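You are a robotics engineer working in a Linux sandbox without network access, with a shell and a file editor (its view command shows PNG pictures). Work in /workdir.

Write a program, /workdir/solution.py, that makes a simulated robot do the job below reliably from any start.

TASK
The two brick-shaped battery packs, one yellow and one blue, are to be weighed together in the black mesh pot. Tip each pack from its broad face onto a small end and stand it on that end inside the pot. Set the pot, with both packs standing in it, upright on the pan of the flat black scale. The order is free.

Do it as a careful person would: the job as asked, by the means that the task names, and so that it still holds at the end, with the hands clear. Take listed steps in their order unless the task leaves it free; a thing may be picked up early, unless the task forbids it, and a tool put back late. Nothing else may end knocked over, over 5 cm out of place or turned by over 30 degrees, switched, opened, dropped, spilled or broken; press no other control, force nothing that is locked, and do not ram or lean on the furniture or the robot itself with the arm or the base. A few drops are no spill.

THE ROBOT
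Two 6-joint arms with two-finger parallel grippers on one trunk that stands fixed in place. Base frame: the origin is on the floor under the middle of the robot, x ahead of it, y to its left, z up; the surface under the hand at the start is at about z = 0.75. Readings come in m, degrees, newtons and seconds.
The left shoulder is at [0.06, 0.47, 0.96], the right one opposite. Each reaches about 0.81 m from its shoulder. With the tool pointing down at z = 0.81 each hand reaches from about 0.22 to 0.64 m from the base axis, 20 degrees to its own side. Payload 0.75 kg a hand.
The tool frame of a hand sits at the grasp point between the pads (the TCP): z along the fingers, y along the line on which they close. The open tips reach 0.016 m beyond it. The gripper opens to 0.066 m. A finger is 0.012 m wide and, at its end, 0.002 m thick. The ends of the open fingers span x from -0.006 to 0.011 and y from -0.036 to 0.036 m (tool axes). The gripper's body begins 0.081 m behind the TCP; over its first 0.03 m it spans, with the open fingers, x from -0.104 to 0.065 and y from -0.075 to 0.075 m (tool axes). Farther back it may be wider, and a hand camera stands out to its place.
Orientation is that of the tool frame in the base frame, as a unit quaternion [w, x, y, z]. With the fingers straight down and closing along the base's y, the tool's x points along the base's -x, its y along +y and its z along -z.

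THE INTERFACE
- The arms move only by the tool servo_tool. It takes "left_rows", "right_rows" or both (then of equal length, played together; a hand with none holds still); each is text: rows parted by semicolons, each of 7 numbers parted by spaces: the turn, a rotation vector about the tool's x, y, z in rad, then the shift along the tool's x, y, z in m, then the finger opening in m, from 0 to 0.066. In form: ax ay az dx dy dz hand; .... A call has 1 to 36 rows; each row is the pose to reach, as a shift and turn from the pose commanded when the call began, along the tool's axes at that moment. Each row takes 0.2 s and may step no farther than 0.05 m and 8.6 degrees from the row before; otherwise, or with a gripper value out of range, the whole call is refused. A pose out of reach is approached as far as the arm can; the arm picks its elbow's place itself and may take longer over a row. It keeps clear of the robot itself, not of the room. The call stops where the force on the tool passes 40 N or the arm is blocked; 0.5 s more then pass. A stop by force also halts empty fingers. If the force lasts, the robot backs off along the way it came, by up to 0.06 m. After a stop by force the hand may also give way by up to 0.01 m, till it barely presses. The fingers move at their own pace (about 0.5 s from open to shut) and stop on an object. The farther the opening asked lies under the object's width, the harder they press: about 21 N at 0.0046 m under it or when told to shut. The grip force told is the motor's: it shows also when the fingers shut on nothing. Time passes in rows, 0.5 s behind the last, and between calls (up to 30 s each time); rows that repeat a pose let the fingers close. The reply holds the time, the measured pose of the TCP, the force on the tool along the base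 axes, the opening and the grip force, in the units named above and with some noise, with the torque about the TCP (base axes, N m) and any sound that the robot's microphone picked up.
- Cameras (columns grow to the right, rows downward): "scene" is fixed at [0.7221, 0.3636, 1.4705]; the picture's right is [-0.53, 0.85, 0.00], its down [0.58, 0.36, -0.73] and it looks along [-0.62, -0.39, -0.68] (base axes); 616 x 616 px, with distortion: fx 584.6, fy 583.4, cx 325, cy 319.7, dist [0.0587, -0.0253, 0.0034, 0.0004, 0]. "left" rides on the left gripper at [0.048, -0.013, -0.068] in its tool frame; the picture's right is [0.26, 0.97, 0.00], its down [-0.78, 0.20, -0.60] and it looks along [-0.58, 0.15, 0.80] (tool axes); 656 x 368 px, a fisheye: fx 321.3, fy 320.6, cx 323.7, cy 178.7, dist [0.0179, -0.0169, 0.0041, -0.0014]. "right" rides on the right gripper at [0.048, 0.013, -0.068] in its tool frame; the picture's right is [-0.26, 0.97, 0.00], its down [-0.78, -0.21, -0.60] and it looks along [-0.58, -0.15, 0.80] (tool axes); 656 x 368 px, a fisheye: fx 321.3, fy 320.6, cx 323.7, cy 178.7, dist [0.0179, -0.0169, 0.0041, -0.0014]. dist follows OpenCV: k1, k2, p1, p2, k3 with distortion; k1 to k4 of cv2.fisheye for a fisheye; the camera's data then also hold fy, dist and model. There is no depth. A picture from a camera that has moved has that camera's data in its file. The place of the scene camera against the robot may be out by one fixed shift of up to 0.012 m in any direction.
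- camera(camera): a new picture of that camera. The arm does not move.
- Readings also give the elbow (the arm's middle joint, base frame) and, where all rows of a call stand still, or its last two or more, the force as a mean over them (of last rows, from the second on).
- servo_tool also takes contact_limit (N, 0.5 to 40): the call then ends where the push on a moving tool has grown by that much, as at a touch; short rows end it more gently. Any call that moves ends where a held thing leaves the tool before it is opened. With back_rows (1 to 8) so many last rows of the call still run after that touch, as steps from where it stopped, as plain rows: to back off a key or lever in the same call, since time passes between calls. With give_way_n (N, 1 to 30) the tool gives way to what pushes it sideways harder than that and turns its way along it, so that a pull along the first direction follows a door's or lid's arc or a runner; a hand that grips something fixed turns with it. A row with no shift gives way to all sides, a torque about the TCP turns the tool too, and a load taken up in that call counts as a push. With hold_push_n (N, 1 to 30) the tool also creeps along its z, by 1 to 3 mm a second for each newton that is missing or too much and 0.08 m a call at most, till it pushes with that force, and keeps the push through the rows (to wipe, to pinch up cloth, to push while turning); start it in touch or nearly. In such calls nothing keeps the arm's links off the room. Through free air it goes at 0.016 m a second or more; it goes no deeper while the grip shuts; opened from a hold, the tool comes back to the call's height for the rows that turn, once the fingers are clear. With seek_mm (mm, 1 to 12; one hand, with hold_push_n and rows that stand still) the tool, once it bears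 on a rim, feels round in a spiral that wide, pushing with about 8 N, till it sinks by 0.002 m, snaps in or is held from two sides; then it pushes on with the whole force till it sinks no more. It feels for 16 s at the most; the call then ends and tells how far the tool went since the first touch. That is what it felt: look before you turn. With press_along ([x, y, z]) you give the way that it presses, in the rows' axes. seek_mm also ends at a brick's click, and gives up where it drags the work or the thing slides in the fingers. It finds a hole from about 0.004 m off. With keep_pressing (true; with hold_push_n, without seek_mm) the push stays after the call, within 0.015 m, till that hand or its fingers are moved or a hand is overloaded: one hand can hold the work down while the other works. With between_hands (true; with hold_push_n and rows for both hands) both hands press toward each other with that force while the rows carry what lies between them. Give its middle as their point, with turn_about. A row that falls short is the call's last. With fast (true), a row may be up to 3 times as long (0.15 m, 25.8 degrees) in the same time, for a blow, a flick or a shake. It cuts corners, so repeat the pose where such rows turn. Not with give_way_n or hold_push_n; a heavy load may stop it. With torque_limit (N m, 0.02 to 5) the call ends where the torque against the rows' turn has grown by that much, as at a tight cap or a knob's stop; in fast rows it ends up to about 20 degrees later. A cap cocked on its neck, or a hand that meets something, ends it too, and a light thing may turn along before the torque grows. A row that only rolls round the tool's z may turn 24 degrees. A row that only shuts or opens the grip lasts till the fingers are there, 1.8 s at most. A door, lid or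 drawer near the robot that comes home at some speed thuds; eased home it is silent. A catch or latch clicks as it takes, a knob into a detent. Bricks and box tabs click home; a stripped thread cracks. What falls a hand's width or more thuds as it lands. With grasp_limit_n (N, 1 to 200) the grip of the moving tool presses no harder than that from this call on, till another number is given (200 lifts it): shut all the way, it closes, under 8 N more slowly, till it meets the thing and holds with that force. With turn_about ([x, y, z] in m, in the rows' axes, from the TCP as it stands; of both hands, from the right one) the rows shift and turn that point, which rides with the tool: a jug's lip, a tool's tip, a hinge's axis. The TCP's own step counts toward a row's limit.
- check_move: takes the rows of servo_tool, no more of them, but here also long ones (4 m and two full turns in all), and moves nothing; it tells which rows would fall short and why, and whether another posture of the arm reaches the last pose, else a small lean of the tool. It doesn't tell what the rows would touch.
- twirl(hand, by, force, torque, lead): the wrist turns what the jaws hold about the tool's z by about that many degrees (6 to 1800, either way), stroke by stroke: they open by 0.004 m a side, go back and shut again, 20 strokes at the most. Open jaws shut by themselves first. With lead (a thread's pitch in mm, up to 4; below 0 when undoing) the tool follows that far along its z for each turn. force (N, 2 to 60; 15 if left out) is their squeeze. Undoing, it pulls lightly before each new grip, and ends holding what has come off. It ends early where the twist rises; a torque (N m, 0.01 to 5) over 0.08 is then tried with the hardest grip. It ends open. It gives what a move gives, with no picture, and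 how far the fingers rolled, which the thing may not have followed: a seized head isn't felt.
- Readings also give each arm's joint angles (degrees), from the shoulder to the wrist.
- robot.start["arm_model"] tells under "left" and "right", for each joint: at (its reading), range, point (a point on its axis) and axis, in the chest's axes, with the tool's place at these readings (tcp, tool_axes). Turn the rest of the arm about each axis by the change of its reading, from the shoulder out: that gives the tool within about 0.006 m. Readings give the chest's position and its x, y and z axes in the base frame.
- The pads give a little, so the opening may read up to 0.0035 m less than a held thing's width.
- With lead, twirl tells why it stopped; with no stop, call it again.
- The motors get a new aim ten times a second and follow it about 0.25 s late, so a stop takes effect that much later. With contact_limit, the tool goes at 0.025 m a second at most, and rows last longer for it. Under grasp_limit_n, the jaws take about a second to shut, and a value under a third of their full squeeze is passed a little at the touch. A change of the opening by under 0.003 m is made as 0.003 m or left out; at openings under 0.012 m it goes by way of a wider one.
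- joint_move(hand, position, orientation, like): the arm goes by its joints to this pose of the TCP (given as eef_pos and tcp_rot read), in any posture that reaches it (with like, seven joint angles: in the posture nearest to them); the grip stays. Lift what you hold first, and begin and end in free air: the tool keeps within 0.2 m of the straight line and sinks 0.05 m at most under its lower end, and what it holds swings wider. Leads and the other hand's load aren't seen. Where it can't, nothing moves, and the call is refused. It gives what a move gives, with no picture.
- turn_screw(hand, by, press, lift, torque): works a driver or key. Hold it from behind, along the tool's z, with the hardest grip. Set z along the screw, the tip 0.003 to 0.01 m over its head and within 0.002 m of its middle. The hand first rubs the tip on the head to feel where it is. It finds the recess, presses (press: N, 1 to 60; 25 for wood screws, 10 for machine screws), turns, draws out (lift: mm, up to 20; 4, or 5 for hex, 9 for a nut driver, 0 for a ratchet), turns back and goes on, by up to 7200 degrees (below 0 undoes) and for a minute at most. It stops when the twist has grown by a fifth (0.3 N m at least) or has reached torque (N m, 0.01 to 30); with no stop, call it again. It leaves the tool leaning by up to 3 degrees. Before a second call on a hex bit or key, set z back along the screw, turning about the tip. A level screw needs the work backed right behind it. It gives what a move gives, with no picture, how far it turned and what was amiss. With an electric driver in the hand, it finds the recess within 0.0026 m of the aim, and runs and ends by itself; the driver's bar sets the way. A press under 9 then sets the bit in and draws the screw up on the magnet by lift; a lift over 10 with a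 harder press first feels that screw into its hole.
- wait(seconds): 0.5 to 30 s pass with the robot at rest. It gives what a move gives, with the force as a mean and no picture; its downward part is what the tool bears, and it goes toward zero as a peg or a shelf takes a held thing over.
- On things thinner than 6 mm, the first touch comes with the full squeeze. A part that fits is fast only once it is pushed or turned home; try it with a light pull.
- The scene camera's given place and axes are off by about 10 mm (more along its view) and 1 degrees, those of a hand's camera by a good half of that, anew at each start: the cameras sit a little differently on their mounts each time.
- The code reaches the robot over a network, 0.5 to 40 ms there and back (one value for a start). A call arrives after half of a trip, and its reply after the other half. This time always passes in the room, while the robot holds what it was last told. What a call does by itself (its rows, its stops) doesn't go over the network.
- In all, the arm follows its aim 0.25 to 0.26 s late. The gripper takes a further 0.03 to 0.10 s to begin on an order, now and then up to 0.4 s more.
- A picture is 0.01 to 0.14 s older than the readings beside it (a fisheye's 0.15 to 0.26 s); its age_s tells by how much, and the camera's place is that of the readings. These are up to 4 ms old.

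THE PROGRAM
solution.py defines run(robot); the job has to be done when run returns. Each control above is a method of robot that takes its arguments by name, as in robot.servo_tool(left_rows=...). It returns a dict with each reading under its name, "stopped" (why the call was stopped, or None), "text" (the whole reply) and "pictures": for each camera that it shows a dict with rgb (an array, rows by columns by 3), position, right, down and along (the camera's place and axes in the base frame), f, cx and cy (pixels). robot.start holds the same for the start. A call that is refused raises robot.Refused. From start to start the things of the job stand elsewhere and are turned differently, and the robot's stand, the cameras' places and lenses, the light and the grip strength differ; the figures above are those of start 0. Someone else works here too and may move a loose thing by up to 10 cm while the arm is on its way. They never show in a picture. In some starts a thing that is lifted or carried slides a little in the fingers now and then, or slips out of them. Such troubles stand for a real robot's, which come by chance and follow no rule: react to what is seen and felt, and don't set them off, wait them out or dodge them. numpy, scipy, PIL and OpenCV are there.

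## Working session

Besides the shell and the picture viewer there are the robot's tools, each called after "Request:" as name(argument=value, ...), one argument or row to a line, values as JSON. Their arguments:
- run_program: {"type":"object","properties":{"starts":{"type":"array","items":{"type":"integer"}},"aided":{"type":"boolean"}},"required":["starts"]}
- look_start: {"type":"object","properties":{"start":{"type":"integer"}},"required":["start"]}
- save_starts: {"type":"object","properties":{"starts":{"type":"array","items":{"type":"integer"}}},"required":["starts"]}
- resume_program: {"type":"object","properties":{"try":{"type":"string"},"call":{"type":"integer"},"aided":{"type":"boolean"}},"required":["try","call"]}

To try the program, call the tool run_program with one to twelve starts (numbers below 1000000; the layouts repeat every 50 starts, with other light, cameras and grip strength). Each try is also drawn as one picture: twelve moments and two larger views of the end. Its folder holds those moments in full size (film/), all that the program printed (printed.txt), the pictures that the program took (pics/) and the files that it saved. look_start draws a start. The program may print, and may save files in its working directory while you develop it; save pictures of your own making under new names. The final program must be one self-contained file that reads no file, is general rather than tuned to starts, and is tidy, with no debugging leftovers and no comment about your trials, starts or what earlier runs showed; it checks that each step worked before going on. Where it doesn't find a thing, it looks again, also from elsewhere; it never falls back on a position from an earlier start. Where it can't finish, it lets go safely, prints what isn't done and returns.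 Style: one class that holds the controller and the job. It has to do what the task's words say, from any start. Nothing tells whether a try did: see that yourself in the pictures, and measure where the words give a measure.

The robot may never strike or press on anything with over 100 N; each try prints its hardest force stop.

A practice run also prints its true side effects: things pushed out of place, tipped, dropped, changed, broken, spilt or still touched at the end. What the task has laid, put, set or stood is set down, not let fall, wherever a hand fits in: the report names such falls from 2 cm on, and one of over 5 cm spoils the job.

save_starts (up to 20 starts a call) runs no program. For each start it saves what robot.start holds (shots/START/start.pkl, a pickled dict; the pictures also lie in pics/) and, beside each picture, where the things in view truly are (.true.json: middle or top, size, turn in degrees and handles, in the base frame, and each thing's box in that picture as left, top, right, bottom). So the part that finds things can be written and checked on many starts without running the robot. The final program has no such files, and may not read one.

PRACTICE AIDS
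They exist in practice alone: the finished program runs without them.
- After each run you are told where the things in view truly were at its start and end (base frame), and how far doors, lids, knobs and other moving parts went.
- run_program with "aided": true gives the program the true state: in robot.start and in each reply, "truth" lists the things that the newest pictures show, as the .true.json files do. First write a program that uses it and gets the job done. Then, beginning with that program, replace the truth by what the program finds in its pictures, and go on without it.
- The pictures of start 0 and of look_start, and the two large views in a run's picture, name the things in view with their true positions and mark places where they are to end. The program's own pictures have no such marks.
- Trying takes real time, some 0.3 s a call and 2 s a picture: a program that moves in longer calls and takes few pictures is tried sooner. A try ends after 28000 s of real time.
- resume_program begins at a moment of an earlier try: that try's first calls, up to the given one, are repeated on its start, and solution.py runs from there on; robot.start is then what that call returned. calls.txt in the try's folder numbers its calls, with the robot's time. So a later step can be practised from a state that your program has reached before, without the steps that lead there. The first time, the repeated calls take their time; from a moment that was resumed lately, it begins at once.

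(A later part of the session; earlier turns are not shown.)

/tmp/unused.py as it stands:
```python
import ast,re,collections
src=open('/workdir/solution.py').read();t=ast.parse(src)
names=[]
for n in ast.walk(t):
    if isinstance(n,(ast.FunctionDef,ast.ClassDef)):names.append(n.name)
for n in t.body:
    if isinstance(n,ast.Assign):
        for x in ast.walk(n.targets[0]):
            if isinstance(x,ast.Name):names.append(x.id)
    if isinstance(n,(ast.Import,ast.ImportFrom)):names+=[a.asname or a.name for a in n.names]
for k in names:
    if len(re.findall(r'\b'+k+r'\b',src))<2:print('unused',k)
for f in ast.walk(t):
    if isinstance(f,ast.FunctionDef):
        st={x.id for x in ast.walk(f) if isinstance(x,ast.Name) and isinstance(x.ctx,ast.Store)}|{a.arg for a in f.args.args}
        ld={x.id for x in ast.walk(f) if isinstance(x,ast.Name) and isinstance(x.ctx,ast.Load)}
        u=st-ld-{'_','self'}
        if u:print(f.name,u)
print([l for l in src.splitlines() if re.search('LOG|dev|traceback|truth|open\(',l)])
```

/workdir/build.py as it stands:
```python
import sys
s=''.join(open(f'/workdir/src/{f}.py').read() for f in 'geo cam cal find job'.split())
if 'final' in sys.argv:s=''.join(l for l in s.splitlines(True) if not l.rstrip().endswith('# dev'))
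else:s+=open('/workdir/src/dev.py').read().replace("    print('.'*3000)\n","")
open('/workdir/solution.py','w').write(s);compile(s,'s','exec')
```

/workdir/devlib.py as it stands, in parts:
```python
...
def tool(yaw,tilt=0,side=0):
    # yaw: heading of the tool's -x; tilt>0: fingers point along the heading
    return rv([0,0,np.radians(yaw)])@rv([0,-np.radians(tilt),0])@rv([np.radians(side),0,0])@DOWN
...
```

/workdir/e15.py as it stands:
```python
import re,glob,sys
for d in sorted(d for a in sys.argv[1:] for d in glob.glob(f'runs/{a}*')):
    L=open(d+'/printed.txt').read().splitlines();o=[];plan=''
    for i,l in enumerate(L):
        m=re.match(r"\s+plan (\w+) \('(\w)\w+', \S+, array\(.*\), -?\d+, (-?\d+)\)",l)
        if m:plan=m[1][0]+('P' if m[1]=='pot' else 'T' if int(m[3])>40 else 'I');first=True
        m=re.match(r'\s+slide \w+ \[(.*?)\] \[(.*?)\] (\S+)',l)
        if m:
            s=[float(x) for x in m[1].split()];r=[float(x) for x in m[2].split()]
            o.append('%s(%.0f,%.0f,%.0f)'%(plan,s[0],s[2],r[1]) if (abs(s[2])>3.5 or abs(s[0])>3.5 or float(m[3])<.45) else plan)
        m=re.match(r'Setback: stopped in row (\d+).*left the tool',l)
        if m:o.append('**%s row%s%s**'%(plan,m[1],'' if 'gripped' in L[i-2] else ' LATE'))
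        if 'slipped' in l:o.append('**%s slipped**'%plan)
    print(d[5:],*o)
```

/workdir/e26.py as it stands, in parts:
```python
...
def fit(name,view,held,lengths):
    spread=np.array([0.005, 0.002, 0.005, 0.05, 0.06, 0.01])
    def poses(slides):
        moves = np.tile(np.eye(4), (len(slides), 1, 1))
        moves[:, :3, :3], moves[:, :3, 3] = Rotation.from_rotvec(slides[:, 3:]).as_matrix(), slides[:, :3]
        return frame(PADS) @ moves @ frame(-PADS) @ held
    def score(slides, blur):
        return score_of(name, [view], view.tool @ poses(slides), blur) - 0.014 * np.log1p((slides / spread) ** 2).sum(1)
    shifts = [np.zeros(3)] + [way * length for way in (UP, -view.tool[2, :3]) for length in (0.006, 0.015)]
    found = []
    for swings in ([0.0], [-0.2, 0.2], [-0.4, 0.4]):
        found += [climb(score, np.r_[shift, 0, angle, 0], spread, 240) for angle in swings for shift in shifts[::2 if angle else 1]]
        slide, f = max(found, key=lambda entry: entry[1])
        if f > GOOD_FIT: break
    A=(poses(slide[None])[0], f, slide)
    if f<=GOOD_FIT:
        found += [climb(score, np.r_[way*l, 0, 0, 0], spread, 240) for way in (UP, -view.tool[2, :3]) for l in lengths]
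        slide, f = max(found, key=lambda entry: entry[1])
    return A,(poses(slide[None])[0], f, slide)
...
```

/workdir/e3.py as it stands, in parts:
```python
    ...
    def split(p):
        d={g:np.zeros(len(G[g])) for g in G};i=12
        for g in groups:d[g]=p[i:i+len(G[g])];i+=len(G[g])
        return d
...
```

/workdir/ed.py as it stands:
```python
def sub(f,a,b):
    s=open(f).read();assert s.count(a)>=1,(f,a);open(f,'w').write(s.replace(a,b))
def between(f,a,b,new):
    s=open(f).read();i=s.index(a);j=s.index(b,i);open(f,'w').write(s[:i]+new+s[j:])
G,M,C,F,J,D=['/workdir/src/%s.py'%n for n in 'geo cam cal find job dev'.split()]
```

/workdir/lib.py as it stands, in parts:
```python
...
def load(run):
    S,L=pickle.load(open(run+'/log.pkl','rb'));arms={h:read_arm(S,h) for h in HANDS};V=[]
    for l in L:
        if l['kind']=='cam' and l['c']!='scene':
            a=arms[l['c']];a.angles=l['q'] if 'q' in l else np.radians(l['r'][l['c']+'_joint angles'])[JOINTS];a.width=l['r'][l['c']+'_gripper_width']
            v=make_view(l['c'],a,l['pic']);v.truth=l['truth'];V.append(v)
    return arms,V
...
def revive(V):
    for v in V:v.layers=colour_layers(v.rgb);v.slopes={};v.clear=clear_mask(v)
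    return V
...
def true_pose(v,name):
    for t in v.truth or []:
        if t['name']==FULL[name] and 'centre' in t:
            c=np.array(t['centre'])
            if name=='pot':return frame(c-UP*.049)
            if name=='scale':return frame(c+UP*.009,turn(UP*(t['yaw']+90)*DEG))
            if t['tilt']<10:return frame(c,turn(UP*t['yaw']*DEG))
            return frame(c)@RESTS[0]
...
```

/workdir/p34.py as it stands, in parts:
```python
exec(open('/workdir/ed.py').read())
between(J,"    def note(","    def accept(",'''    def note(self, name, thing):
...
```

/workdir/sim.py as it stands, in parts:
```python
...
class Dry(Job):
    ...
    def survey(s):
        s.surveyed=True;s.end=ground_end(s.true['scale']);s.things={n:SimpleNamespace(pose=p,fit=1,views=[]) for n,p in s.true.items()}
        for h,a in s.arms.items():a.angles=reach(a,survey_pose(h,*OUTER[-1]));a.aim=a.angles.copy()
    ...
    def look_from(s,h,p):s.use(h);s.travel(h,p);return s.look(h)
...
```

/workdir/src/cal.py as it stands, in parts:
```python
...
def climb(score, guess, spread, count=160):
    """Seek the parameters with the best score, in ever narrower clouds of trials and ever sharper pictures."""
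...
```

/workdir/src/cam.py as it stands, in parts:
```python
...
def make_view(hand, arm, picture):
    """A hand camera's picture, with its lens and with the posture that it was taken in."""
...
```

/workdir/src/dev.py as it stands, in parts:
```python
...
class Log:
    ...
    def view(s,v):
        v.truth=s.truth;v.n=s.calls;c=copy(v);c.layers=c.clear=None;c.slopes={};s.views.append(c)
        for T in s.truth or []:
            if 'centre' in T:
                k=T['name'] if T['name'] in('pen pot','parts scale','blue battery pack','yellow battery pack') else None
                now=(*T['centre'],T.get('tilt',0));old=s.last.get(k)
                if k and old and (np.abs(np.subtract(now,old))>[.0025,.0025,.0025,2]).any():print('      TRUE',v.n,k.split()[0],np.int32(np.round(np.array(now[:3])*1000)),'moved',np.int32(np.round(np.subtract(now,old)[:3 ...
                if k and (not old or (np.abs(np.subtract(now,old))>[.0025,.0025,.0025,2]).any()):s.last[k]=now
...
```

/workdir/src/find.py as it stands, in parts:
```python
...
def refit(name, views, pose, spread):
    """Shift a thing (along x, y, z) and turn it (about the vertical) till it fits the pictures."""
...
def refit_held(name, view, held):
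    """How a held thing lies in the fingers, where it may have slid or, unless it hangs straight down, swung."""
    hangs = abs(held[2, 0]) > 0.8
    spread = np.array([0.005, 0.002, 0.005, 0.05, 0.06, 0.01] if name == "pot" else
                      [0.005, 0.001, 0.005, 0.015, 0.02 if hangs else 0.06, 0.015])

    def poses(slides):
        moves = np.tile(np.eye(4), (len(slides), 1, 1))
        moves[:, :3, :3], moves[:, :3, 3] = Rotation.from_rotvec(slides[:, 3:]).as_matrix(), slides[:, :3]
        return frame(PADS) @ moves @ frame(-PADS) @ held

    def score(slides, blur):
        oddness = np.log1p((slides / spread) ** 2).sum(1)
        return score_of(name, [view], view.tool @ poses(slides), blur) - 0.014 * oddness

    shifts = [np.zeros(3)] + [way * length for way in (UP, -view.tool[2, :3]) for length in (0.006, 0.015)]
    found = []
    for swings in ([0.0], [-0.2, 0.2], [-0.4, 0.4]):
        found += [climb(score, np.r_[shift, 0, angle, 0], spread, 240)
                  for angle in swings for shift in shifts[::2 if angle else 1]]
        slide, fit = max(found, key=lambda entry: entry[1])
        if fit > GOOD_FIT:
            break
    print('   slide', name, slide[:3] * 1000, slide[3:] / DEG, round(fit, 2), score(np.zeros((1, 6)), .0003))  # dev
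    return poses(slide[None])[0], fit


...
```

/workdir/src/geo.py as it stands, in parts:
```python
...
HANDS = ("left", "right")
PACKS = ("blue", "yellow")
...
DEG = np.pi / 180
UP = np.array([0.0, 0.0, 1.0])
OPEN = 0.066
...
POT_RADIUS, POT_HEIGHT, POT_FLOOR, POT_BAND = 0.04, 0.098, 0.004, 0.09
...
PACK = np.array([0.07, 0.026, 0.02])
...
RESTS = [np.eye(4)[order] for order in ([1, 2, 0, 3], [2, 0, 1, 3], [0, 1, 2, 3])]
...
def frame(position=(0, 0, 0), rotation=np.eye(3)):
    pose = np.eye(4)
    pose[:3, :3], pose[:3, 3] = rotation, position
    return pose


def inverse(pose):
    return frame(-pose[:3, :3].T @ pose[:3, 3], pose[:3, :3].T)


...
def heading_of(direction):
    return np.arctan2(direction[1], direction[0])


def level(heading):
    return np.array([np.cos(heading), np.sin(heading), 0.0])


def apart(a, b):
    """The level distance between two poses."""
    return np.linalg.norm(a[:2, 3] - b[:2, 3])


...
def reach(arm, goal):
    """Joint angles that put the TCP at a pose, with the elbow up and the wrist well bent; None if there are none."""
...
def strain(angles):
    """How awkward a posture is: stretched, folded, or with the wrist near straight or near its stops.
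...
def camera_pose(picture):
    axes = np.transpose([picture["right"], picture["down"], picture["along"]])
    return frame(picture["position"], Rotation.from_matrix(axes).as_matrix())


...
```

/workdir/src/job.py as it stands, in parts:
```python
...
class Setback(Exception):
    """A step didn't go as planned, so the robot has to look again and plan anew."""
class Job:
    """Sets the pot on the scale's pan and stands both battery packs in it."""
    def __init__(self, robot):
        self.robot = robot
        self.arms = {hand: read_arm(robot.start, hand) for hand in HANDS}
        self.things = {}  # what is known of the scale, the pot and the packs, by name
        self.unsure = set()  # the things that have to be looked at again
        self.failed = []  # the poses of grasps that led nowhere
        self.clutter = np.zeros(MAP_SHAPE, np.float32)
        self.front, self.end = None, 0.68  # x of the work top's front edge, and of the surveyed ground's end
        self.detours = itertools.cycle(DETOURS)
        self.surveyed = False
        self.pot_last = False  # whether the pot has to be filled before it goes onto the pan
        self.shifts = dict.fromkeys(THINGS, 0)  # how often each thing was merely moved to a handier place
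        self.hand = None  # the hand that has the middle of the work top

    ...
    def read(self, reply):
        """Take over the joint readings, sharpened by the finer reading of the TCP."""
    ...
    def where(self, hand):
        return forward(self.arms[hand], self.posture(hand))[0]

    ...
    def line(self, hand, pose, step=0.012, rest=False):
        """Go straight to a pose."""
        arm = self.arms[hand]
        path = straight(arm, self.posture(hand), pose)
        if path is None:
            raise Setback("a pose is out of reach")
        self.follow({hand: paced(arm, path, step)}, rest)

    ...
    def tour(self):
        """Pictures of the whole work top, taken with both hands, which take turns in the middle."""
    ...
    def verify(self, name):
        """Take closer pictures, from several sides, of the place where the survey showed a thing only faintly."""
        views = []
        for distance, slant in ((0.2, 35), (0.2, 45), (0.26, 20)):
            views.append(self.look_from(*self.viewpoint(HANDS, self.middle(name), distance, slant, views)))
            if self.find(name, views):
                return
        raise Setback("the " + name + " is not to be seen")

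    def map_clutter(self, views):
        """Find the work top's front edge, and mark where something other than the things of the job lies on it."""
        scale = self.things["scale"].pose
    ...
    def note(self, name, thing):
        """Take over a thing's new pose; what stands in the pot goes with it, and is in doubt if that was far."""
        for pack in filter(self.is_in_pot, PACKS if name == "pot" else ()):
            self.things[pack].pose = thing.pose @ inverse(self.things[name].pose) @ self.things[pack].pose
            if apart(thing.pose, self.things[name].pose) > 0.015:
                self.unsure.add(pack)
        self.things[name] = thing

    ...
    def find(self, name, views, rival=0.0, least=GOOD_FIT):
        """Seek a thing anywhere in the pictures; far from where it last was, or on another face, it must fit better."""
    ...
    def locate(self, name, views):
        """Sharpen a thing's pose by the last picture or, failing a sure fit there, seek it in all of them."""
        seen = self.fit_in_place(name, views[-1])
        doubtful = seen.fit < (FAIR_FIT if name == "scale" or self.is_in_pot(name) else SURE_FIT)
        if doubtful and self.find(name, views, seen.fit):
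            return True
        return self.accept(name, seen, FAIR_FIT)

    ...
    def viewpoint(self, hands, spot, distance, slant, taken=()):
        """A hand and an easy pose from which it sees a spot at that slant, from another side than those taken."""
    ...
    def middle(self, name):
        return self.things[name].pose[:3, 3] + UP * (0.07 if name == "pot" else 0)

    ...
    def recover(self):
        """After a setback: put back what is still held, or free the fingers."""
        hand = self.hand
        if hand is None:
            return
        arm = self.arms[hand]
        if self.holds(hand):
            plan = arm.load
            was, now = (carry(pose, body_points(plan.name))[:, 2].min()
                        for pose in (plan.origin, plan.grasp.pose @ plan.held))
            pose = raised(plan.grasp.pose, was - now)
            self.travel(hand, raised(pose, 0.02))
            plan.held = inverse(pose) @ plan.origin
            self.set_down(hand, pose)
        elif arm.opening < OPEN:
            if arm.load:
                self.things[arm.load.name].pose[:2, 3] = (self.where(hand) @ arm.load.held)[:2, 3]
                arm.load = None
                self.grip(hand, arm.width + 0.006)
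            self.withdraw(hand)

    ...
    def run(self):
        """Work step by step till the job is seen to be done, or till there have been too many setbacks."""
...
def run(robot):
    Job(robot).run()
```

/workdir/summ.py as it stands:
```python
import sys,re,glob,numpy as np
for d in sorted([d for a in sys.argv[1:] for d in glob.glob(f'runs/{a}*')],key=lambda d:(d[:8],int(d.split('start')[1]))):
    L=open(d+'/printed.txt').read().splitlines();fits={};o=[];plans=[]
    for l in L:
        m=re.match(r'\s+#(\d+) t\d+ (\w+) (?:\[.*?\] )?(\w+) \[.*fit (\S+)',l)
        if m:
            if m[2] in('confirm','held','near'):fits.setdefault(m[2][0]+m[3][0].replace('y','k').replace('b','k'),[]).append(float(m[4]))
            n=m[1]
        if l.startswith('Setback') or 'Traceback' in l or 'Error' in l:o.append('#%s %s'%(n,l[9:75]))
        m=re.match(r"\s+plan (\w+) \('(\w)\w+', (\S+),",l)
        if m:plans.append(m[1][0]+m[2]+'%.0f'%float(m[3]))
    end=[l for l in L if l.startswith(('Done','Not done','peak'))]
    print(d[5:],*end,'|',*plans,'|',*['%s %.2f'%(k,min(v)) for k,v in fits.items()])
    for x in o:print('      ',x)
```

```bash
cd /workdir && rm -rf src_v3 && cp -r src src_v3 && python - <<'EOF'
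exec(open('/workdir/ed.py').read())
between(F,"    shifts = [np.zeros(3)] + [way * length for way in (UP, -view.tool[2, :3]) for length in (0.006, 0.015)]","        slide, fit = max(found",
'''    found, slips = [], [0.006, 0.015, 0.023] if name == "pot" else [0.006, 0.015]
    for swings, lengths in (([0.0], slips), ([-0.2, 0.2], [0.015]), ([-0.4, 0.4], [0.015])):
        shifts = [np.zeros(3)] + [way * length for way in (UP, -view.tool[2, :3]) for length in lengths]
        found += [climb(score, np.r_[shift, 0, angle, 0], spread, 240) for angle in swings for shift in shifts]
''')
sub(J,'''                self.things[arm.load.name].pose[:2, 3] = (self.where(hand) @ arm.load.held)[:2, 3]
''','''                pose = self.things[arm.load.name].pose.copy()
                pose[:2, 3] = (self.where(hand) @ arm.load.held)[:2, 3]
                self.note(arm.load.name, SimpleNamespace(pose=pose))
''')
EOF
diff -r src src_v3
cat > e27.py <<'EOF'
"""wide in-pot search: true and false fits"""
import os;os.environ['PARTS']='geo cam cal find job'
exec(open('lib.py').read())
import json
from PIL import Image
from multiprocessing import Pool
def wide(name,view,pot,other):
    found=[]
    for h in np.arange(0,360,45)*DEG:
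        g=frame(pot[:3,3]+level(h)*.016+UP*(POT_FLOOR+PACK[0]/2))@RESTS[0]
        found.append(refit(name,[view],g,[.008,.008,.003,np.pi/2]))
    found=[t for t in found if apart(t.pose,pot)<.028 and (other is None or np.linalg.norm(t.pose[:2,3]-other[:2])>.018)]
    return max(found,key=lambda t:t.fit)
def one(run):
    cv2.setNumThreads(1);out=[]
    try:arms,V,T,M,C=pickle.load(open(f'{run}/job.pkl','rb'))
    except Exception:return out
    V={v.n:v for v in V};pot=None;done=set()
    for tag,name,pose,fit,ns in T:
        if name=='pot' and tag=='confirm' and fit>.45:pot=pose
        if tag=='confirm' and name in PACKS and pot is not None and apart(pose,pot)<.04 and ns[0] not in done:
            done.add(ns[0]);v=revive([V[ns[0]]])[0];tr={n:true_pose(v,n) for n in ('pot',*PACKS)}
            if tr['pot'] is None or tr['blue'] is None:continue
            off=pot[:3,3]-tr['pot'][:3,3];inn={n:tr[n][:3,3]+off for n in PACKS if tr[n] is not None and apart(tr[n],tr['pot'])<.04}
            for n,o in (PACKS,PACKS[::-1]):
                t=wide(n,v,pot,inn.get(o));out.append((run[5:],v.n,n,n in inn,t.fit,np.linalg.norm(t.pose[:2,3]-inn[n][:2]) if n in inn else 0))
    return out
if sys.argv[1]=='old':
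    with Pool(2) as p:R=sum(p.map(one,sorted(glob.glob('runs/03[1468]*')),1),[])
    print('absent',np.sort([r[4] for r in R if not r[3]]))
    print('present',np.sort([r[4] for r in R if r[3]])[:25],sum(r[3] for r in R))
    print('wrong place',[(r[0],r[1],r[2],round(r[4],2),round(r[5],3)) for r in R if r[3] and r[5]>.008])
else:
    arms=pickle.load(open('runs/038_start1030/job.pkl','rb'))[0]
    for n in (418,420,422,424,426,516,518,521,523):
        f=f'runs/037_start1030/pics/{n}_right';pic=json.load(open(f+'.json'));pic['rgb']=np.array(Image.open(f+'.png').convert('RGB'))
        a=arms['right'];a.width=OPEN;a.angles=reach(a,frame(a.shift)@camera_pose(pic)@inverse(a.seat));v=make_view('right',a,pic)
        p=refit('pot',[v],frame((.52,-.068,.768)),[.01,.01,.003]);off=p.pose[:3,3]-[.517,-.07,.768]
        tr={'yellow':np.array([.517,-.057,.807])+off,'blue':np.array([.503,-.079,.807])+off}
        t0=time.time();r=[wide(k,v,p.pose,tr[o]) for k,o in (PACKS,PACKS[::-1])]
        print(n,'pot %.2f'%p.fit,*['%s %.2f %s'%(k,t.fit,((t.pose[:3,3]-tr[k])*1000).round()) for k,t in zip(PACKS,r)],'%.1fs'%(time.time()-t0))
EOF
export OPENBLAS_NUM_THREADS=1; python e27.py new; timeout 500 python e27.py old
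```

```text
diff -r src/find.py src_v3/find.py
133,136c133,137
<     found, slips = [], [0.006, 0.015, 0.023] if name == "pot" else [0.006, 0.015]
<     for swings, lengths in (([0.0], slips), ([-0.2, 0.2], [0.015]), ([-0.4, 0.4], [0.015])):
<         shifts = [np.zeros(3)] + [way * length for way in (UP, -view.tool[2, :3]) for length in lengths]
<         found += [climb(score, np.r_[shift, 0, angle, 0], spread, 240) for angle in swings for shift in shifts]
---
>     shifts = [np.zeros(3)] + [way * length for way in (UP, -view.tool[2, :3]) for length in (0.006, 0.015)]
>     found = []
>     for swings in ([0.0], [-0.2, 0.2], [-0.4, 0.4]):
>         found += [climb(score, np.r_[shift, 0, angle, 0], spread, 240)
>                   for angle in swings for shift in shifts[::2 if angle else 1]]
diff -r src/job.py src_v3/job.py
762,764c762
<                 pose = self.things[arm.load.name].pose.copy()
<                 pose[:2, 3] = (self.where(hand) @ arm.load.held)[:2, 3]
<                 self.note(arm.load.name, SimpleNamespace(pose=pose))
---
>                 self.things[arm.load.name].pose[:2, 3] = (self.where(hand) @ arm.load.held)[:2, 3]
418 pot 0.68 blue 0.50 [ 1. -1.  0.] yellow 0.40 [-16.  10.  -3.] 1.8s
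420 pot 0.68 blue 0.59 [ 1.  0. -3.] yellow 0.39 [ 5.  1. -1.] 1.8s
422 pot 0.68 blue 0.56 [ 1. -1.  0.] yellow 0.36 [ 14. -34.   1.] 1.6s
424 pot 0.59 blue 0.47 [-0. -1.  2.] yellow 0.38 [ 22. -10.  -0.] 1.7s
426 pot 0.71 blue 0.64 [ 0. -1. -2.] yellow 0.45 [ 2.  5. -0.] 1.7s
516 pot 0.67 blue 0.59 [ 0.  0. -3.] yellow 0.43 [-20.   4.  -3.] 1.9s
518 pot 0.68 blue 0.57 [ 2. -1. -1.] yellow 0.36 [ 19. -31.  -2.] 1.7s
521 pot 0.58 blue 0.46 [-2. -1.  1.] yellow 0.38 [ 21. -10.   1.] 1.7s
523 pot 0.70 blue 0.62 [-0. -0. -1.] yellow 0.45 [ 2.  5. -1.] 1.6s
absent [0.34 0.35 0.35 0.36 0.36 0.37 0.38 0.39 0.39 0.39 0.39 0.4  0.4  0.4  0.4  0.41 0.41 0.42 0.42 0.42 0.43 0.44 0.44 0.45 0.45 0.46 0.46 0.46 0.47 0.5  0.51]
present [0.4  0.41 0.42 0.42 0.45 0.48 0.49 0.5  0.51 0.52 0.52 0.53 0.53 0.53 0.54 0.54 0.55 0.55 0.56 0.56 0.56 0.56 0.56 0.57 0.57] 107
wrong place [('031_start151', 150, 'blue', np.float64(0.42), np.float64(0.024)), ('038_start1030', 265, 'yellow', np.float64(0.45), np.float64(0.017)), ('038_start1030', 269, 'yellow', np.float64(0.41), np.float64(0.034)), ('038_start1030', 271, 'yellow', np.float64(0.42), np.float64(0.028)), ('038_start1030', 273, 'yellow', np.float64(0.4), np.float64(0.035))]
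```

```bash
cd /workdir && python - <<'EOF'
exec(open('/workdir/ed.py').read())
sub(J,'''        self.failed = []  # the poses of grasps that led nowhere
''','''        self.failed = []  # the poses of grasps that led nowhere
        self.in_vain = []  # the near pictures that didn't show the thing now sought
''')
sub(J,'''            views.append(self.look_from(*self.viewpoint(HANDS, self.middle(name), distance, slant, views)))
            if self.locate(name, views):
                break
        else:
            if not self.find(name, self.tour()):
                raise Setback("the " + name + " is not to be seen")
''','''            views.append(self.look_from(*self.viewpoint(HANDS, self.middle(name), distance, slant, self.in_vain)))
            if self.locate(name, views):
                break
            self.in_vain.append(views[-1])
        else:
            if not self.find(name, self.tour()):
                raise Setback("the " + name + " is not to be seen")
        self.in_vain = []
''')
EOF
cat > e28.py <<'EOF'
exec(open('sim.py').read().split("if __name__")[0])
j=Dry(30);j.survey();j.things['pot'].pose=frame((.52,-.068,.768));j.hand='right'
j.things['yellow'].pose=frame((.52,-.055,.807))@RESTS[0];j.things['blue'].pose=frame((.505,-.077,.807))@RESTS[0]
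for r in range(3):
  for d,s in ((0.2, 8), (0.28, 20), (0.28, 35), (0.3, 10)):
    h,p=j.viewpoint(HANDS,j.middle('yellow'),d,s,j.in_vain);v=j.look_from(h,p);j.in_vain.append(v);a=j.middle('yellow')-v.pose[:3,3]
    print(r,h,d,'heading %.0f slant %.0f strain %.1f'%(heading_of(a)/DEG,np.arctan2(np.hypot(*a[:2]),-a[2])/DEG,strain(reach(j.arms[h],p))))
EOF
OPENBLAS_NUM_THREADS=1 python e28.py
```

```text
0 right 0.2 heading 33 slant 32 strain 0.3
0 right 0.28 heading 35 slant 32 strain 0.0
0 right 0.28 heading 96 slant 47 strain 0.3
0 right 0.3 heading -4 slant 34 strain 0.4
1 right 0.2 heading 174 slant 9 strain 2.0
1 left 0.28 heading -56 slant 44 strain 0.0
1 left 0.28 heading -76 slant 47 strain 0.1
1 right 0.3 heading 76 slant 34 strain 0.3
2 right 0.2 heading 174 slant 9 strain 2.0
2 right 0.28 heading 96 slant 44 strain 0.5
2 right 0.28 heading -5 slant 35 strain 0.3
2 right 0.3 heading -4 slant 34 strain 0.4
```

```bash
cd /workdir && cat > e29.py <<'EOF'
exec(open('sim.py').read().split("if __name__")[0])
class Slip(Dry):
    once=True
    def put(s,p):
        if s.once and p.name=='pot' and all(map(s.is_in_pot,PACKS)):
            s.once=False;s.line(p.hand,frame((0.02,.05,0))@s.where(p.hand));s.arms[p.hand].width=0;raise Setback('slip')
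        Job.put(s,p)
j=Slip(30);o=io.StringIO()
with contextlib.redirect_stdout(o):j.run()
print(j.plans,[l for l in o.getvalue().splitlines() if 'Setback' in l or 'one' in l])
EOF
export OPENBLAS_NUM_THREADS=1; python e29.py; python sim4.py 1 | tail -4 | cut -c1-200; python build.py
```

```text
['pot:l 9.2(430,70)', 'pot:r 4.3(449,-340)', 'blue:lT 2.8(460,-50)', 'blue:rI 1.0', 'yellow:r 1.3(560,-389)', 'yellow:rT 1.0(540,-389)', 'yellow:rI 0.6', 'pot:r 1.4(518,-70)', 'pot:r 1.4(518,-70)'] ['   plan yellow None', 'Setback: slip', 'Done.']
(30, 0, True, 8) {} pot:l 9.3(430,79) | pot:r 4.6(449,-319) | blue:lT 3.7(469,-79) | blue:rI 1.0 | yellow:r 1.3(560,-360) | yellow:rT 1.4(540,-400) | yellow:rI 0.6 | pot:r 1.5(525,-66)
(43, 0, True, 7) {'the yellow hangs badly in the f': 1} 
50 runs; failed 0 with setbacks 1 mean picks 5.16
```

Request:
run_program(
  starts=[330,380,430,480,530],
  aided=true,
)

```text
start 330: the program ran to its end; ended at 542 s after 271 calls; force stops 0; side effects: none; picture: runs/039_start330/film.png
truly, at the start (base frame, m): yellow battery pack middle [0.58, -0.26, 0.76], turned 52.0 degrees; pen pot top [0.551, 0.225, 0.754], turned -25.0 degrees; blue battery pack middle [0.38, 0.278, 0.76], turned 92.0 degrees; pen pot middle [0.551, 0.225, 0.799], turned -25.0 degrees; parts scale pan top [0.518, -0.07, 0.768], turned -90.0 degrees; brushless motor middle [0.648, 0.218, 0.762], turned -70.0 degrees; brushless motor middle [0.662, 0.169, 0.762], turned -25.0 degrees; parts scale middle [0.5, -0.07, 0.759], turned -90.0 degrees; orange propeller middle [0.655, 0.075, 0.753], turned -62.0 degrees; brushless motor middle [0.699, 0.216, 0.762], turned 60.0 degrees; parts scale tare button middle [0.414, -0.125, 0.769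], slid to -0.0 (shut 0.0, open 0.002); brushless motor middle [0.681, 0.124, 0.762], turned -170.0 degrees; pliers middle [0.733, -0.677, 0.758], turned -22.0 degrees
truly, at the end (base frame, m): yellow battery pack middle [0.534, -0.061, 0.807], turned -134.0 degrees; pen pot top [0.519, -0.068, 0.772], turned -73.0 degrees; blue battery pack middle [0.504, -0.073, 0.807], turned -134.0 degrees; pen pot middle [0.519, -0.068, 0.817], turned -73.0 degrees; parts scale pan top [0.518, -0.07, 0.768], turned -90.0 degrees; parts scale tare button middle [0.414, -0.125, 0.769], slid to -0.0 (shut 0.0, open 0.002); vented cover middle [0.519, 0.721, 0.796], turned -90.0 degrees; drone frame middle [0.515, 0.737, 0.78], turned -90.0 degrees
truly, parts that move: parts scale tare button slides from 0 (shut) to 2 (open) mm: -0 at the start, -0 to -0 on the way, -0 at the end; printer door turns from 0 (shut) to 115 (open) degrees: 0 at the start, 0 to 0 on the way, 0 at the end; throttle dial turns from 0 (shut) to 180 (open) degrees: 0 at the start, 0 to 0 on the way, 0 at the end; keypad point key slides from 0 (shut) to 1 (open) mm: -0 at the start, -0 to -0 on the way, -0 at the end; keypad enter key slides from 0 (shut) to 1 (open) mm: -0 at the start, -0 to -0 on the way, -0 at the end; keypad zero key slides from 0 (shut) to 1 (open) mm: -0 at the start, -0 to -0 on the way, -0 at the end; keypad three key slides from 0 (shut) to 1 (open) mm: -0 at the start, -0 to -0 on the way, -0 at the end; right arrow key slides from 0 (shut) to 1 (open) mm: -0 at the start, -0 to -0 on the way, -0 at the end
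                                                                                                                                                                                                                                                                                                                                                                                                                                                                                                                                                                                                                                                                                                                                                                                                                                                                                                                                                                                                                                                                                                                                                                                                                                                                                                                                                                                                                                                                                                                                                                                                                                                                                                                                                                                                                                                                                                                                                                                                                                                                                                                                                                                                                                                                                                                                                                                                                                                                                                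                                                                                                  .

start 380: the program ran to its end; ended at 569 s after 286 calls; force stops 0; side effects: none; picture: runs/039_start380/film.png
truly, at the start (base frame, m): yellow battery pack middle [0.58, -0.26, 0.76], turned 52.0 degrees; pen pot top [0.551, 0.225, 0.754], turned -25.0 degrees; blue battery pack middle [0.38, 0.278, 0.76], turned 92.0 degrees; pen pot middle [0.551, 0.225, 0.799], turned -25.0 degrees; parts scale pan top [0.518, -0.07, 0.768], turned -90.0 degrees; brushless motor middle [0.649, 0.218, 0.762], turned -70.0 degrees; brushless motor middle [0.662, 0.169, 0.762], turned -25.0 degrees; brushless motor middle [0.699, 0.216, 0.762], turned 60.0 degrees; brushless motor middle [0.681, 0.124, 0.762], turned -170.0 degrees; orange propeller middle [0.655, 0.075, 0.753], turned -62.0 degrees; pliers middle [0.733, -0.678, 0.758], turned -22.0 degrees; wireless mouse middle [0.764, 0.407, 0.765], turned -87.0 degrees; keypad enter key middle [0.734, 0.451, 0.756], slid to -0.0 (shut 0.0, open 0.001); keypad point key middle [0.724, 0.469, 0.755], slid to -0.0 (shut 0.0, open 0.001)
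truly, at the end (base frame, m): yellow battery pack middle [0.539, -0.076, 0.807], turned 177.0 degrees; pen pot top [0.524, -0.075, 0.772], turned -71.0 degrees; blue battery pack middle [0.505, -0.082, 0.807], turned 178.0 degrees; pen pot middle [0.524, -0.075, 0.817], turned -71.0 degrees; parts scale pan top [0.518, -0.07, 0.768], turned -90.0 degrees; parts scale tare button middle [0.414, -0.125, 0.769], slid to -0.0 (shut 0.0, open 0.002)
truly, parts that move: keypad enter key slides from 0 (shut) to 1 (open) mm: -0 at the start, -0 to -0 on the way, -0 at the end; keypad point key slides from 0 (shut) to 1 (open) mm: -0 at the start, -0 to -0 on the way, -0 at the end; parts scale tare button slides from 0 (shut) to 2 (open) mm: -0 at the start, -0 to -0 on the way, -0 at the end; printer door turns from 0 (shut) to 115 (open) degrees: 0 at the start, 0 to 0 on the way, 0 at the end; throttle dial turns from 0 (shut) to 180 (open) degrees: 0 at the start, 0 to 0 on the way, 0 at the end; keypad zero key slides from 0 (shut) to 1 (open) mm: -0 at the start, -0 to -0 on the way, -0 at the end; keypad three key slides from 0 (shut) to 1 (open) mm: -0 at the start, -0 to -0 on the way, -0 at the end; right arrow key slides from 0 (shut) to 1 (open) mm: -0 at the start, -0 to -0 on the way, -0 at the end
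                                                                                                                                                                                                                                                                                                                                                                                                                                                                                                                                                                                                                                                                                                                                                                                                                                                                                                                                                                                                                                                                                                                                                                                                                                                                                                                                                                                                                                                                                                                                                                                                                                                                                                                                                                                                                                                                                                                                                                                                                                                                                                                                                                                                                                                                                                                                                                                                                                                                                                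                                                                                                  .

start 430: the program ran to its end; ended at 544 s after 272 calls; force stops 0; side effects: none; picture: runs/039_start430/film.png
truly, at the start (base frame, m): yellow battery pack middle [0.58, -0.26, 0.76], turned 52.0 degrees; pen pot top [0.551, 0.225, 0.754], turned -25.0 degrees; blue battery pack middle [0.38, 0.278, 0.76], turned 92.0 degrees; pen pot middle [0.551, 0.225, 0.799], turned -25.0 degrees; parts scale pan top [0.518, -0.07, 0.768], turned -90.0 degrees; brushless motor middle [0.648, 0.218, 0.762], turned -70.0 degrees; brushless motor middle [0.662, 0.169, 0.762], turned -25.0 degrees; parts scale tare button middle [0.414, -0.125, 0.769], slid to -0.0 (shut 0.0, open 0.002); brushless motor middle [0.699, 0.216, 0.762], turned 60.0 degrees; brushless motor middle [0.681, 0.124, 0.762], turned -170.0 degrees; parts scale middle [0.5, -0.07, 0.759], turned -90.0 degrees; orange propeller middle [0.655, 0.075, 0.753], turned -62.0 degrees; keypad enter key middle [0.734, 0.451, 0.756], slid to -0.0 (shut 0.0, open 0.001); wireless mouse middle [0.764, 0.407, 0.765], turned -87.0 degrees; keypad point key middle [0.724, 0.47, 0.755], slid to -0.0 (shut 0.0, open 0.001); insulating tape middle [0.782, 0.325, 0.759], turned -90.0 degrees
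truly, at the end (base frame, m): yellow battery pack middle [0.533, -0.067, 0.807], turned -154.0 degrees; pen pot top [0.518, -0.068, 0.772], turned -95.0 degrees; blue battery pack middle [0.5, -0.068, 0.807], turned -154.0 degrees; pen pot middle [0.518, -0.068, 0.817], turned -95.0 degrees; parts scale pan top [0.518, -0.07, 0.768], turned -90.0 degrees; parts scale tare button middle [0.414, -0.125, 0.769], slid to -0.0 (shut 0.0, open 0.002)
truly, parts that move: parts scale tare button slides from 0 (shut) to 2 (open) mm: -0 at the start, -0 to -0 on the way, -0 at the end; keypad enter key slides from 0 (shut) to 1 (open) mm: -0 at the start, -0 to -0 on the way, -0 at the end; keypad point key slides from 0 (shut) to 1 (open) mm: -0 at the start, -0 to -0 on the way, -0 at the end; printer door turns from 0 (shut) to 115 (open) degrees: 0 at the start, 0 to 0 on the way, 0 at the end; throttle dial turns from 0 (shut) to 180 (open) degrees: 0 at the start, 0 to 0 on the way, 0 at the end; keypad zero key slides from 0 (shut) to 1 (open) mm: -0 at the start, -0 to -0 on the way, -0 at the end; keypad three key slides from 0 (shut) to 1 (open) mm: -0 at the start, -0 to -0 on the way, -0 at the end; right arrow key slides from 0 (shut) to 1 (open) mm: -0 at the start, -0 to -0 on the way, -0 at the end
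                                                                                                                                                                                                                                                                                                                                                                                                                                                                                                                                                                                                                                                                                                                                                                                                                                                                                                                                                                                                                                                                                                                                                                                                                                                                                                                                                                                                                                                                                                                                                                                                                                                                                                                                                                                                                                                                                                                                                                                                                                                                                                                                                                                                                                                                                                                                                                                                                                                                                                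                                                                                                  .

start 480: the program ran to its end; ended at 719 s after 358 calls; force stops 0; side effects: none; picture: runs/039_start480/film.png
truly, at the start (base frame, m): yellow battery pack middle [0.58, -0.26, 0.76], turned 52.0 degrees; pen pot top [0.551, 0.225, 0.754], turned -25.0 degrees; blue battery pack middle [0.38, 0.278, 0.76], turned 92.0 degrees; pen pot middle [0.551, 0.225, 0.799], turned -25.0 degrees; parts scale pan top [0.518, -0.07, 0.768], turned -90.0 degrees; brushless motor middle [0.649, 0.218, 0.762], turned -70.0 degrees; brushless motor middle [0.662, 0.169, 0.762], turned -25.0 degrees; parts scale middle [0.5, -0.07, 0.759], turned -90.0 degrees; orange propeller middle [0.655, 0.075, 0.753], turned -62.0 degrees; parts scale tare button middle [0.414, -0.125, 0.769], slid to -0.0 (shut 0.0, open 0.002); brushless motor middle [0.699, 0.216, 0.762], turned 60.0 degrees; brushless motor middle [0.681, 0.124, 0.762], turned -170.0 degrees; orange propeller middle [0.673, 0.027, 0.753], turned 13.0 degrees
truly, at the end (base frame, m): yellow battery pack middle [0.535, -0.076, 0.807], turned -38.0 degrees; pen pot top [0.518, -0.073, 0.772], turned -130.0 degrees; blue battery pack middle [0.498, -0.075, 0.807], turned 142.0 degrees; pen pot middle [0.518, -0.073, 0.817], turned -130.0 degrees; parts scale pan top [0.518, -0.07, 0.768], turned -90.0 degrees; parts scale tare button middle [0.414, -0.125, 0.769], slid to -0.0 (shut 0.0, open 0.002); vented cover middle [0.519, 0.72, 0.796], turned -90.0 degrees; drone frame middle [0.515, 0.737, 0.78], turned -90.0 degrees
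truly, parts that move: parts scale tare button slides from 0 (shut) to 2 (open) mm: -0 at the start, -0 to -0 on the way, -0 at the end; printer door turns from 0 (shut) to 115 (open) degrees: 0 at the start, 0 to 0 on the way, 0 at the end; throttle dial turns from 0 (shut) to 180 (open) degrees: 0 at the start, 0 to 0 on the way, 0 at the end; keypad point key slides from 0 (shut) to 1 (open) mm: -0 at the start, -0 to -0 on the way, -0 at the end; keypad enter key slides from 0 (shut) to 1 (open) mm: -0 at the start, -0 to -0 on the way, -0 at the end; keypad zero key slides from 0 (shut) to 1 (open) mm: -0 at the start, -0 to -0 on the way, -0 at the end; keypad three key slides from 0 (shut) to 1 (open) mm: -0 at the start, -0 to -0 on the way, -0 at the end; right arrow key slides from 0 (shut) to 1 (open) mm: -0 at the start, -0 to -0 on the way, -0 at the end
                                                                                                                                                                                                                                                                                                                                                                                                                                                                                                                                                                                                                                                                                                                                                                                                                                                                                                                                                                                                                                                                                                                                                                                                                                                                                                                                                                                                                                                                                                                                                                               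                                                                                                                                                                                                                                                                                                                                                                                                                                                                                                                                                                                                                                                                                                                                                                                                                                                                                                                                                                                                                   .

start 530: the program ran to its end; ended at 565 s after 276 calls; force stops 0; side effects: none; picture: runs/039_start530/film.png
truly, at the start (base frame, m): yellow battery pack middle [0.58, -0.26, 0.76], turned 52.0 degrees; pen pot top [0.551, 0.225, 0.754], turned -25.0 degrees; blue battery pack middle [0.38, 0.278, 0.76], turned 92.0 degrees; pen pot middle [0.551, 0.225, 0.799], turned -25.0 degrees; parts scale pan top [0.518, -0.07, 0.768], turned -90.0 degrees; parts scale tare button middle [0.414, -0.125, 0.769], slid to -0.0 (shut 0.0, open 0.002); parts scale middle [0.5, -0.07, 0.759], turned -90.0 degrees; brushless motor middle [0.649, 0.218, 0.762], turned -70.0 degrees; brushless motor middle [0.662, 0.169, 0.762], turned -25.0 degrees; orange propeller middle [0.655,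 0.075, 0.753], turned -62.0 degrees; orange propeller middle [0.673, 0.027, 0.753], turned 13.0 degrees; brushless motor middle [0.699, 0.216, 0.762], turned 60.0 degrees
truly, at the end (base frame, m): yellow battery pack middle [0.533, -0.063, 0.807], turned -139.0 degrees; pen pot top [0.517, -0.069, 0.772], turned -77.0 degrees; blue battery pack middle [0.498, -0.073, 0.807], turned -139.0 degrees; pen pot middle [0.517, -0.069, 0.817], turned -77.0 degrees; parts scale pan top [0.518, -0.07, 0.768], turned -90.0 degrees; parts scale tare button middle [0.414, -0.125, 0.769], slid to -0.0 (shut 0.0, open 0.002); vented cover middle [0.519, 0.72, 0.796], turned -90.0 degrees; drone frame middle [0.515, 0.737, 0.78], turned -90.0 degrees
truly, parts that move: parts scale tare button slides from 0 (shut) to 2 (open) mm: -0 at the start, -0 to -0 on the way, -0 at the end; printer door turns from 0 (shut) to 115 (open) degrees: 0 at the start, 0 to 0 on the way, 0 at the end; throttle dial turns from 0 (shut) to 180 (open) degrees: 0 at the start, 0 to 0 on the way, 0 at the end; keypad point key slides from 0 (shut) to 1 (open) mm: -0 at the start, -0 to -0 on the way, -0 at the end; keypad zero key slides from 0 (shut) to 1 (open) mm: -0 at the start, -0 to -0 on the way, -0 at the end; keypad three key slides from 0 (shut) to 1 (open) mm: -0 at the start, -0 to -0 on the way, -0 at the end; keypad enter key slides from 0 (shut) to 1 (open) mm: -0 at the start, -0 to -0 on the way, -0 at the end; right arrow key slides from 0 (shut) to 1 (open) mm: -0 at the start, -0 to -0 on the way, -0 at the end
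                                                                                                                                                                                                                                                                                                                                                                                                                                                                                                                                                                                                                                                                                                                                                                                                                                                                                                                                                                                                                                                                                                                                                                                                                                                                                                                                                                                                                                                                                                                                                                                                                                                                                                                                                                                                                                                                                                                                                                                                                                                                                                                                                                                                                                                                                                                                                                                                                                                                                                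                                                                                                  .
```

```bash
cd /workdir && cp final_v3.py solution.py; python summ.py 039 | cut -c1-200; python e15.py 039; python - <<'EOF'
import re,glob
for d in sorted(glob.glob('runs/039*')):
    L=open(d+'/printed.txt').read().splitlines()
    print(d[5:],[l.strip()[:95] for l in L if 'held pot' in l][-2:])
EOF
```

```text
039_start330 Done. peak MB 371 | pl9 pr5 bl4 br1 yr2 yr1 yr0 pr1 | cp 0.53 hp 0.49 ck 0.49 hk 0.56 cs 0.42
039_start380 Done. peak MB 363 | pl9 pr5 bl4 br1 yr1 yr1 yr1 pr1 | cp 0.48 hp 0.34 ck 0.36 hk 0.60 cs 0.36
039_start430 Done. peak MB 362 | pl9 pr5 bl4 bl4 br1 yr2 yr1 yr1 pr1 | cp 0.53 hp 0.48 ck 0.27 hk 0.60 cs 0.38
       #123 the blue has been moved
039_start480 Done. peak MB 367 | pl9 pl9 pr5 bl4 bl4 br1 yr1 yr1 yr1 yr1 yr10 yr0 yr1 yr0 pr2 | cp 0.15 hp 0.45 ck 0.31 hk 0.44 cs 0.39
       #89 the pot isn't where it was
       #145 the blue hangs badly in the fingers
       #204 stopped in row 7 (right hand): the held thing left the tool; the c
       #261 stopped in row 8 (right hand): the held thing left the tool; the c
039_start530 Done. peak MB 370 | pl9 pl9 pr5 bl4 br1 yr1 yr1 yr1 pr1 | cp 0.25 hp 0.51 ck 0.52 hk 0.67 cs 0.41
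       #89 the pot has been moved
039_start330 pP pP pP pP bT bT bI bI yI(4,-2,3) yI yT yT yI yI pP(-5,3,1) pP(-3,-5,2)
039_start380 pP pP pP(-8,6,6) pP(-9,16,1) bT bT bI bI yI yI yT yT yI yI pP(-2,6,1) pP(0,16,27)
039_start430 pP pP pP pP bT bT bI bI yI(-2,-5,1) yI yT yT yI yI pP(-4,1,-2) pP
039_start480 pP pP pP(-8,2,-6) pP bT bT(1,17,-1) bT bT bI bI **yI row7** yI yI yT yT **yI row8** yI yI yT yT yI yI pP(-5,2,-1) pP
039_start530 pP pP pP pP bT bT bI bI yI yI yT(4,0,-2) yT yI yI pP pP
039_start330 ['#257 t510 held pot [ 443 -326  784] up 2 fit 0.49 err [ 0.8  3.3 -2.9] tilt 3', '#259 t518 held pot [518 -73 786] up 2 fit 0.54 err [ 1.6 -1.5  4.4] tilt 4']
039_start380 ['#267 t524 held pot [ 447 -341  784] up 2 fit 0.37 err [ 2.7  3.1 -6.6] tilt 6', '#269 t531 held pot [491 -74 776] up 2 fit 0.34 err [-9.3  3.1 -9.4] tilt 3']
039_start430 ['#259 t513 held pot [ 448 -316  790] up 2 fit 0.48 err [4.3 0.5 1.9] tilt 2', '#261 t520 held pot [517 -66 786] up 2 fit 0.48 err [4.3 2.3 1.4] tilt 2']
039_start480 ['#345 t689 held pot [ 451 -341  794] up 2 fit 0.49 err [6.7 1.4 0.5] tilt 3', '#347 t696 held pot [527 -70 786] up 2 fit 0.52 err [ 5.7  3.9 -0.1] tilt 3']
039_start530 ['#263 t533 held pot [ 448 -337  789] up 2 fit 0.55 err [5.1 1.1 1.1] tilt 2', '#265 t540 held pot [518 -71 789] up 2 fit 0.51 err [4.4 2.2 1.1] tilt 1']
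```

```bash
cd /workdir && python build.py final && python /tmp/unused.py 2>/dev/null; awk 'length>120' solution.py | wc -l; diff final_v3.py solution.py; cp solution.py final_v4.py; md5sum solution.py; ls runs | grep -c "start20[0-9][0-9]$"
```

```text
unused __init__
[]
0
628,632c628,631
<     shifts = [np.zeros(3)] + [way * length for way in (UP, -view.tool[2, :3]) for length in (0.006, 0.015)]
<     found = []
<     for swings in ([0.0], [-0.2, 0.2], [-0.4, 0.4]):
<         found += [climb(score, np.r_[shift, 0, angle, 0], spread, 240)
<                   for angle in swings for shift in shifts[::2 if angle else 1]]
---
>     found, slips = [], [0.006, 0.015, 0.023] if name == "pot" else [0.006, 0.015]
>     for swings, lengths in (([0.0], slips), ([-0.2, 0.2], [0.015]), ([-0.4, 0.4], [0.015])):
>         shifts = [np.zeros(3)] + [way * length for way in (UP, -view.tool[2, :3]) for length in lengths]
>         found += [climb(score, np.r_[shift, 0, angle, 0], spread, 240) for angle in swings for shift in shifts]
881a881
>         self.in_vain = []  # the near pictures that didn't show the thing now sought
1162c1162
<             views.append(self.look_from(*self.viewpoint(HANDS, self.middle(name), distance, slant, views)))
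---
>             views.append(self.look_from(*self.viewpoint(HANDS, self.middle(name), distance, slant, self.in_vain)))
1164a1165
>             self.in_vain.append(views[-1])
1167a1169
>         self.in_vain = []
1491c1493,1495
<                 self.things[arm.load.name].pose[:2, 3] = (self.where(hand) @ arm.load.held)[:2, 3]
---
>                 pose = self.things[arm.load.name].pose.copy()
>                 pose[:2, 3] = (self.where(hand) @ arm.load.held)[:2, 3]
>                 self.note(arm.load.name, SimpleNamespace(pose=pose))
8ba652d361ad3dd550c1464b94fe4281  solution.py
0
```

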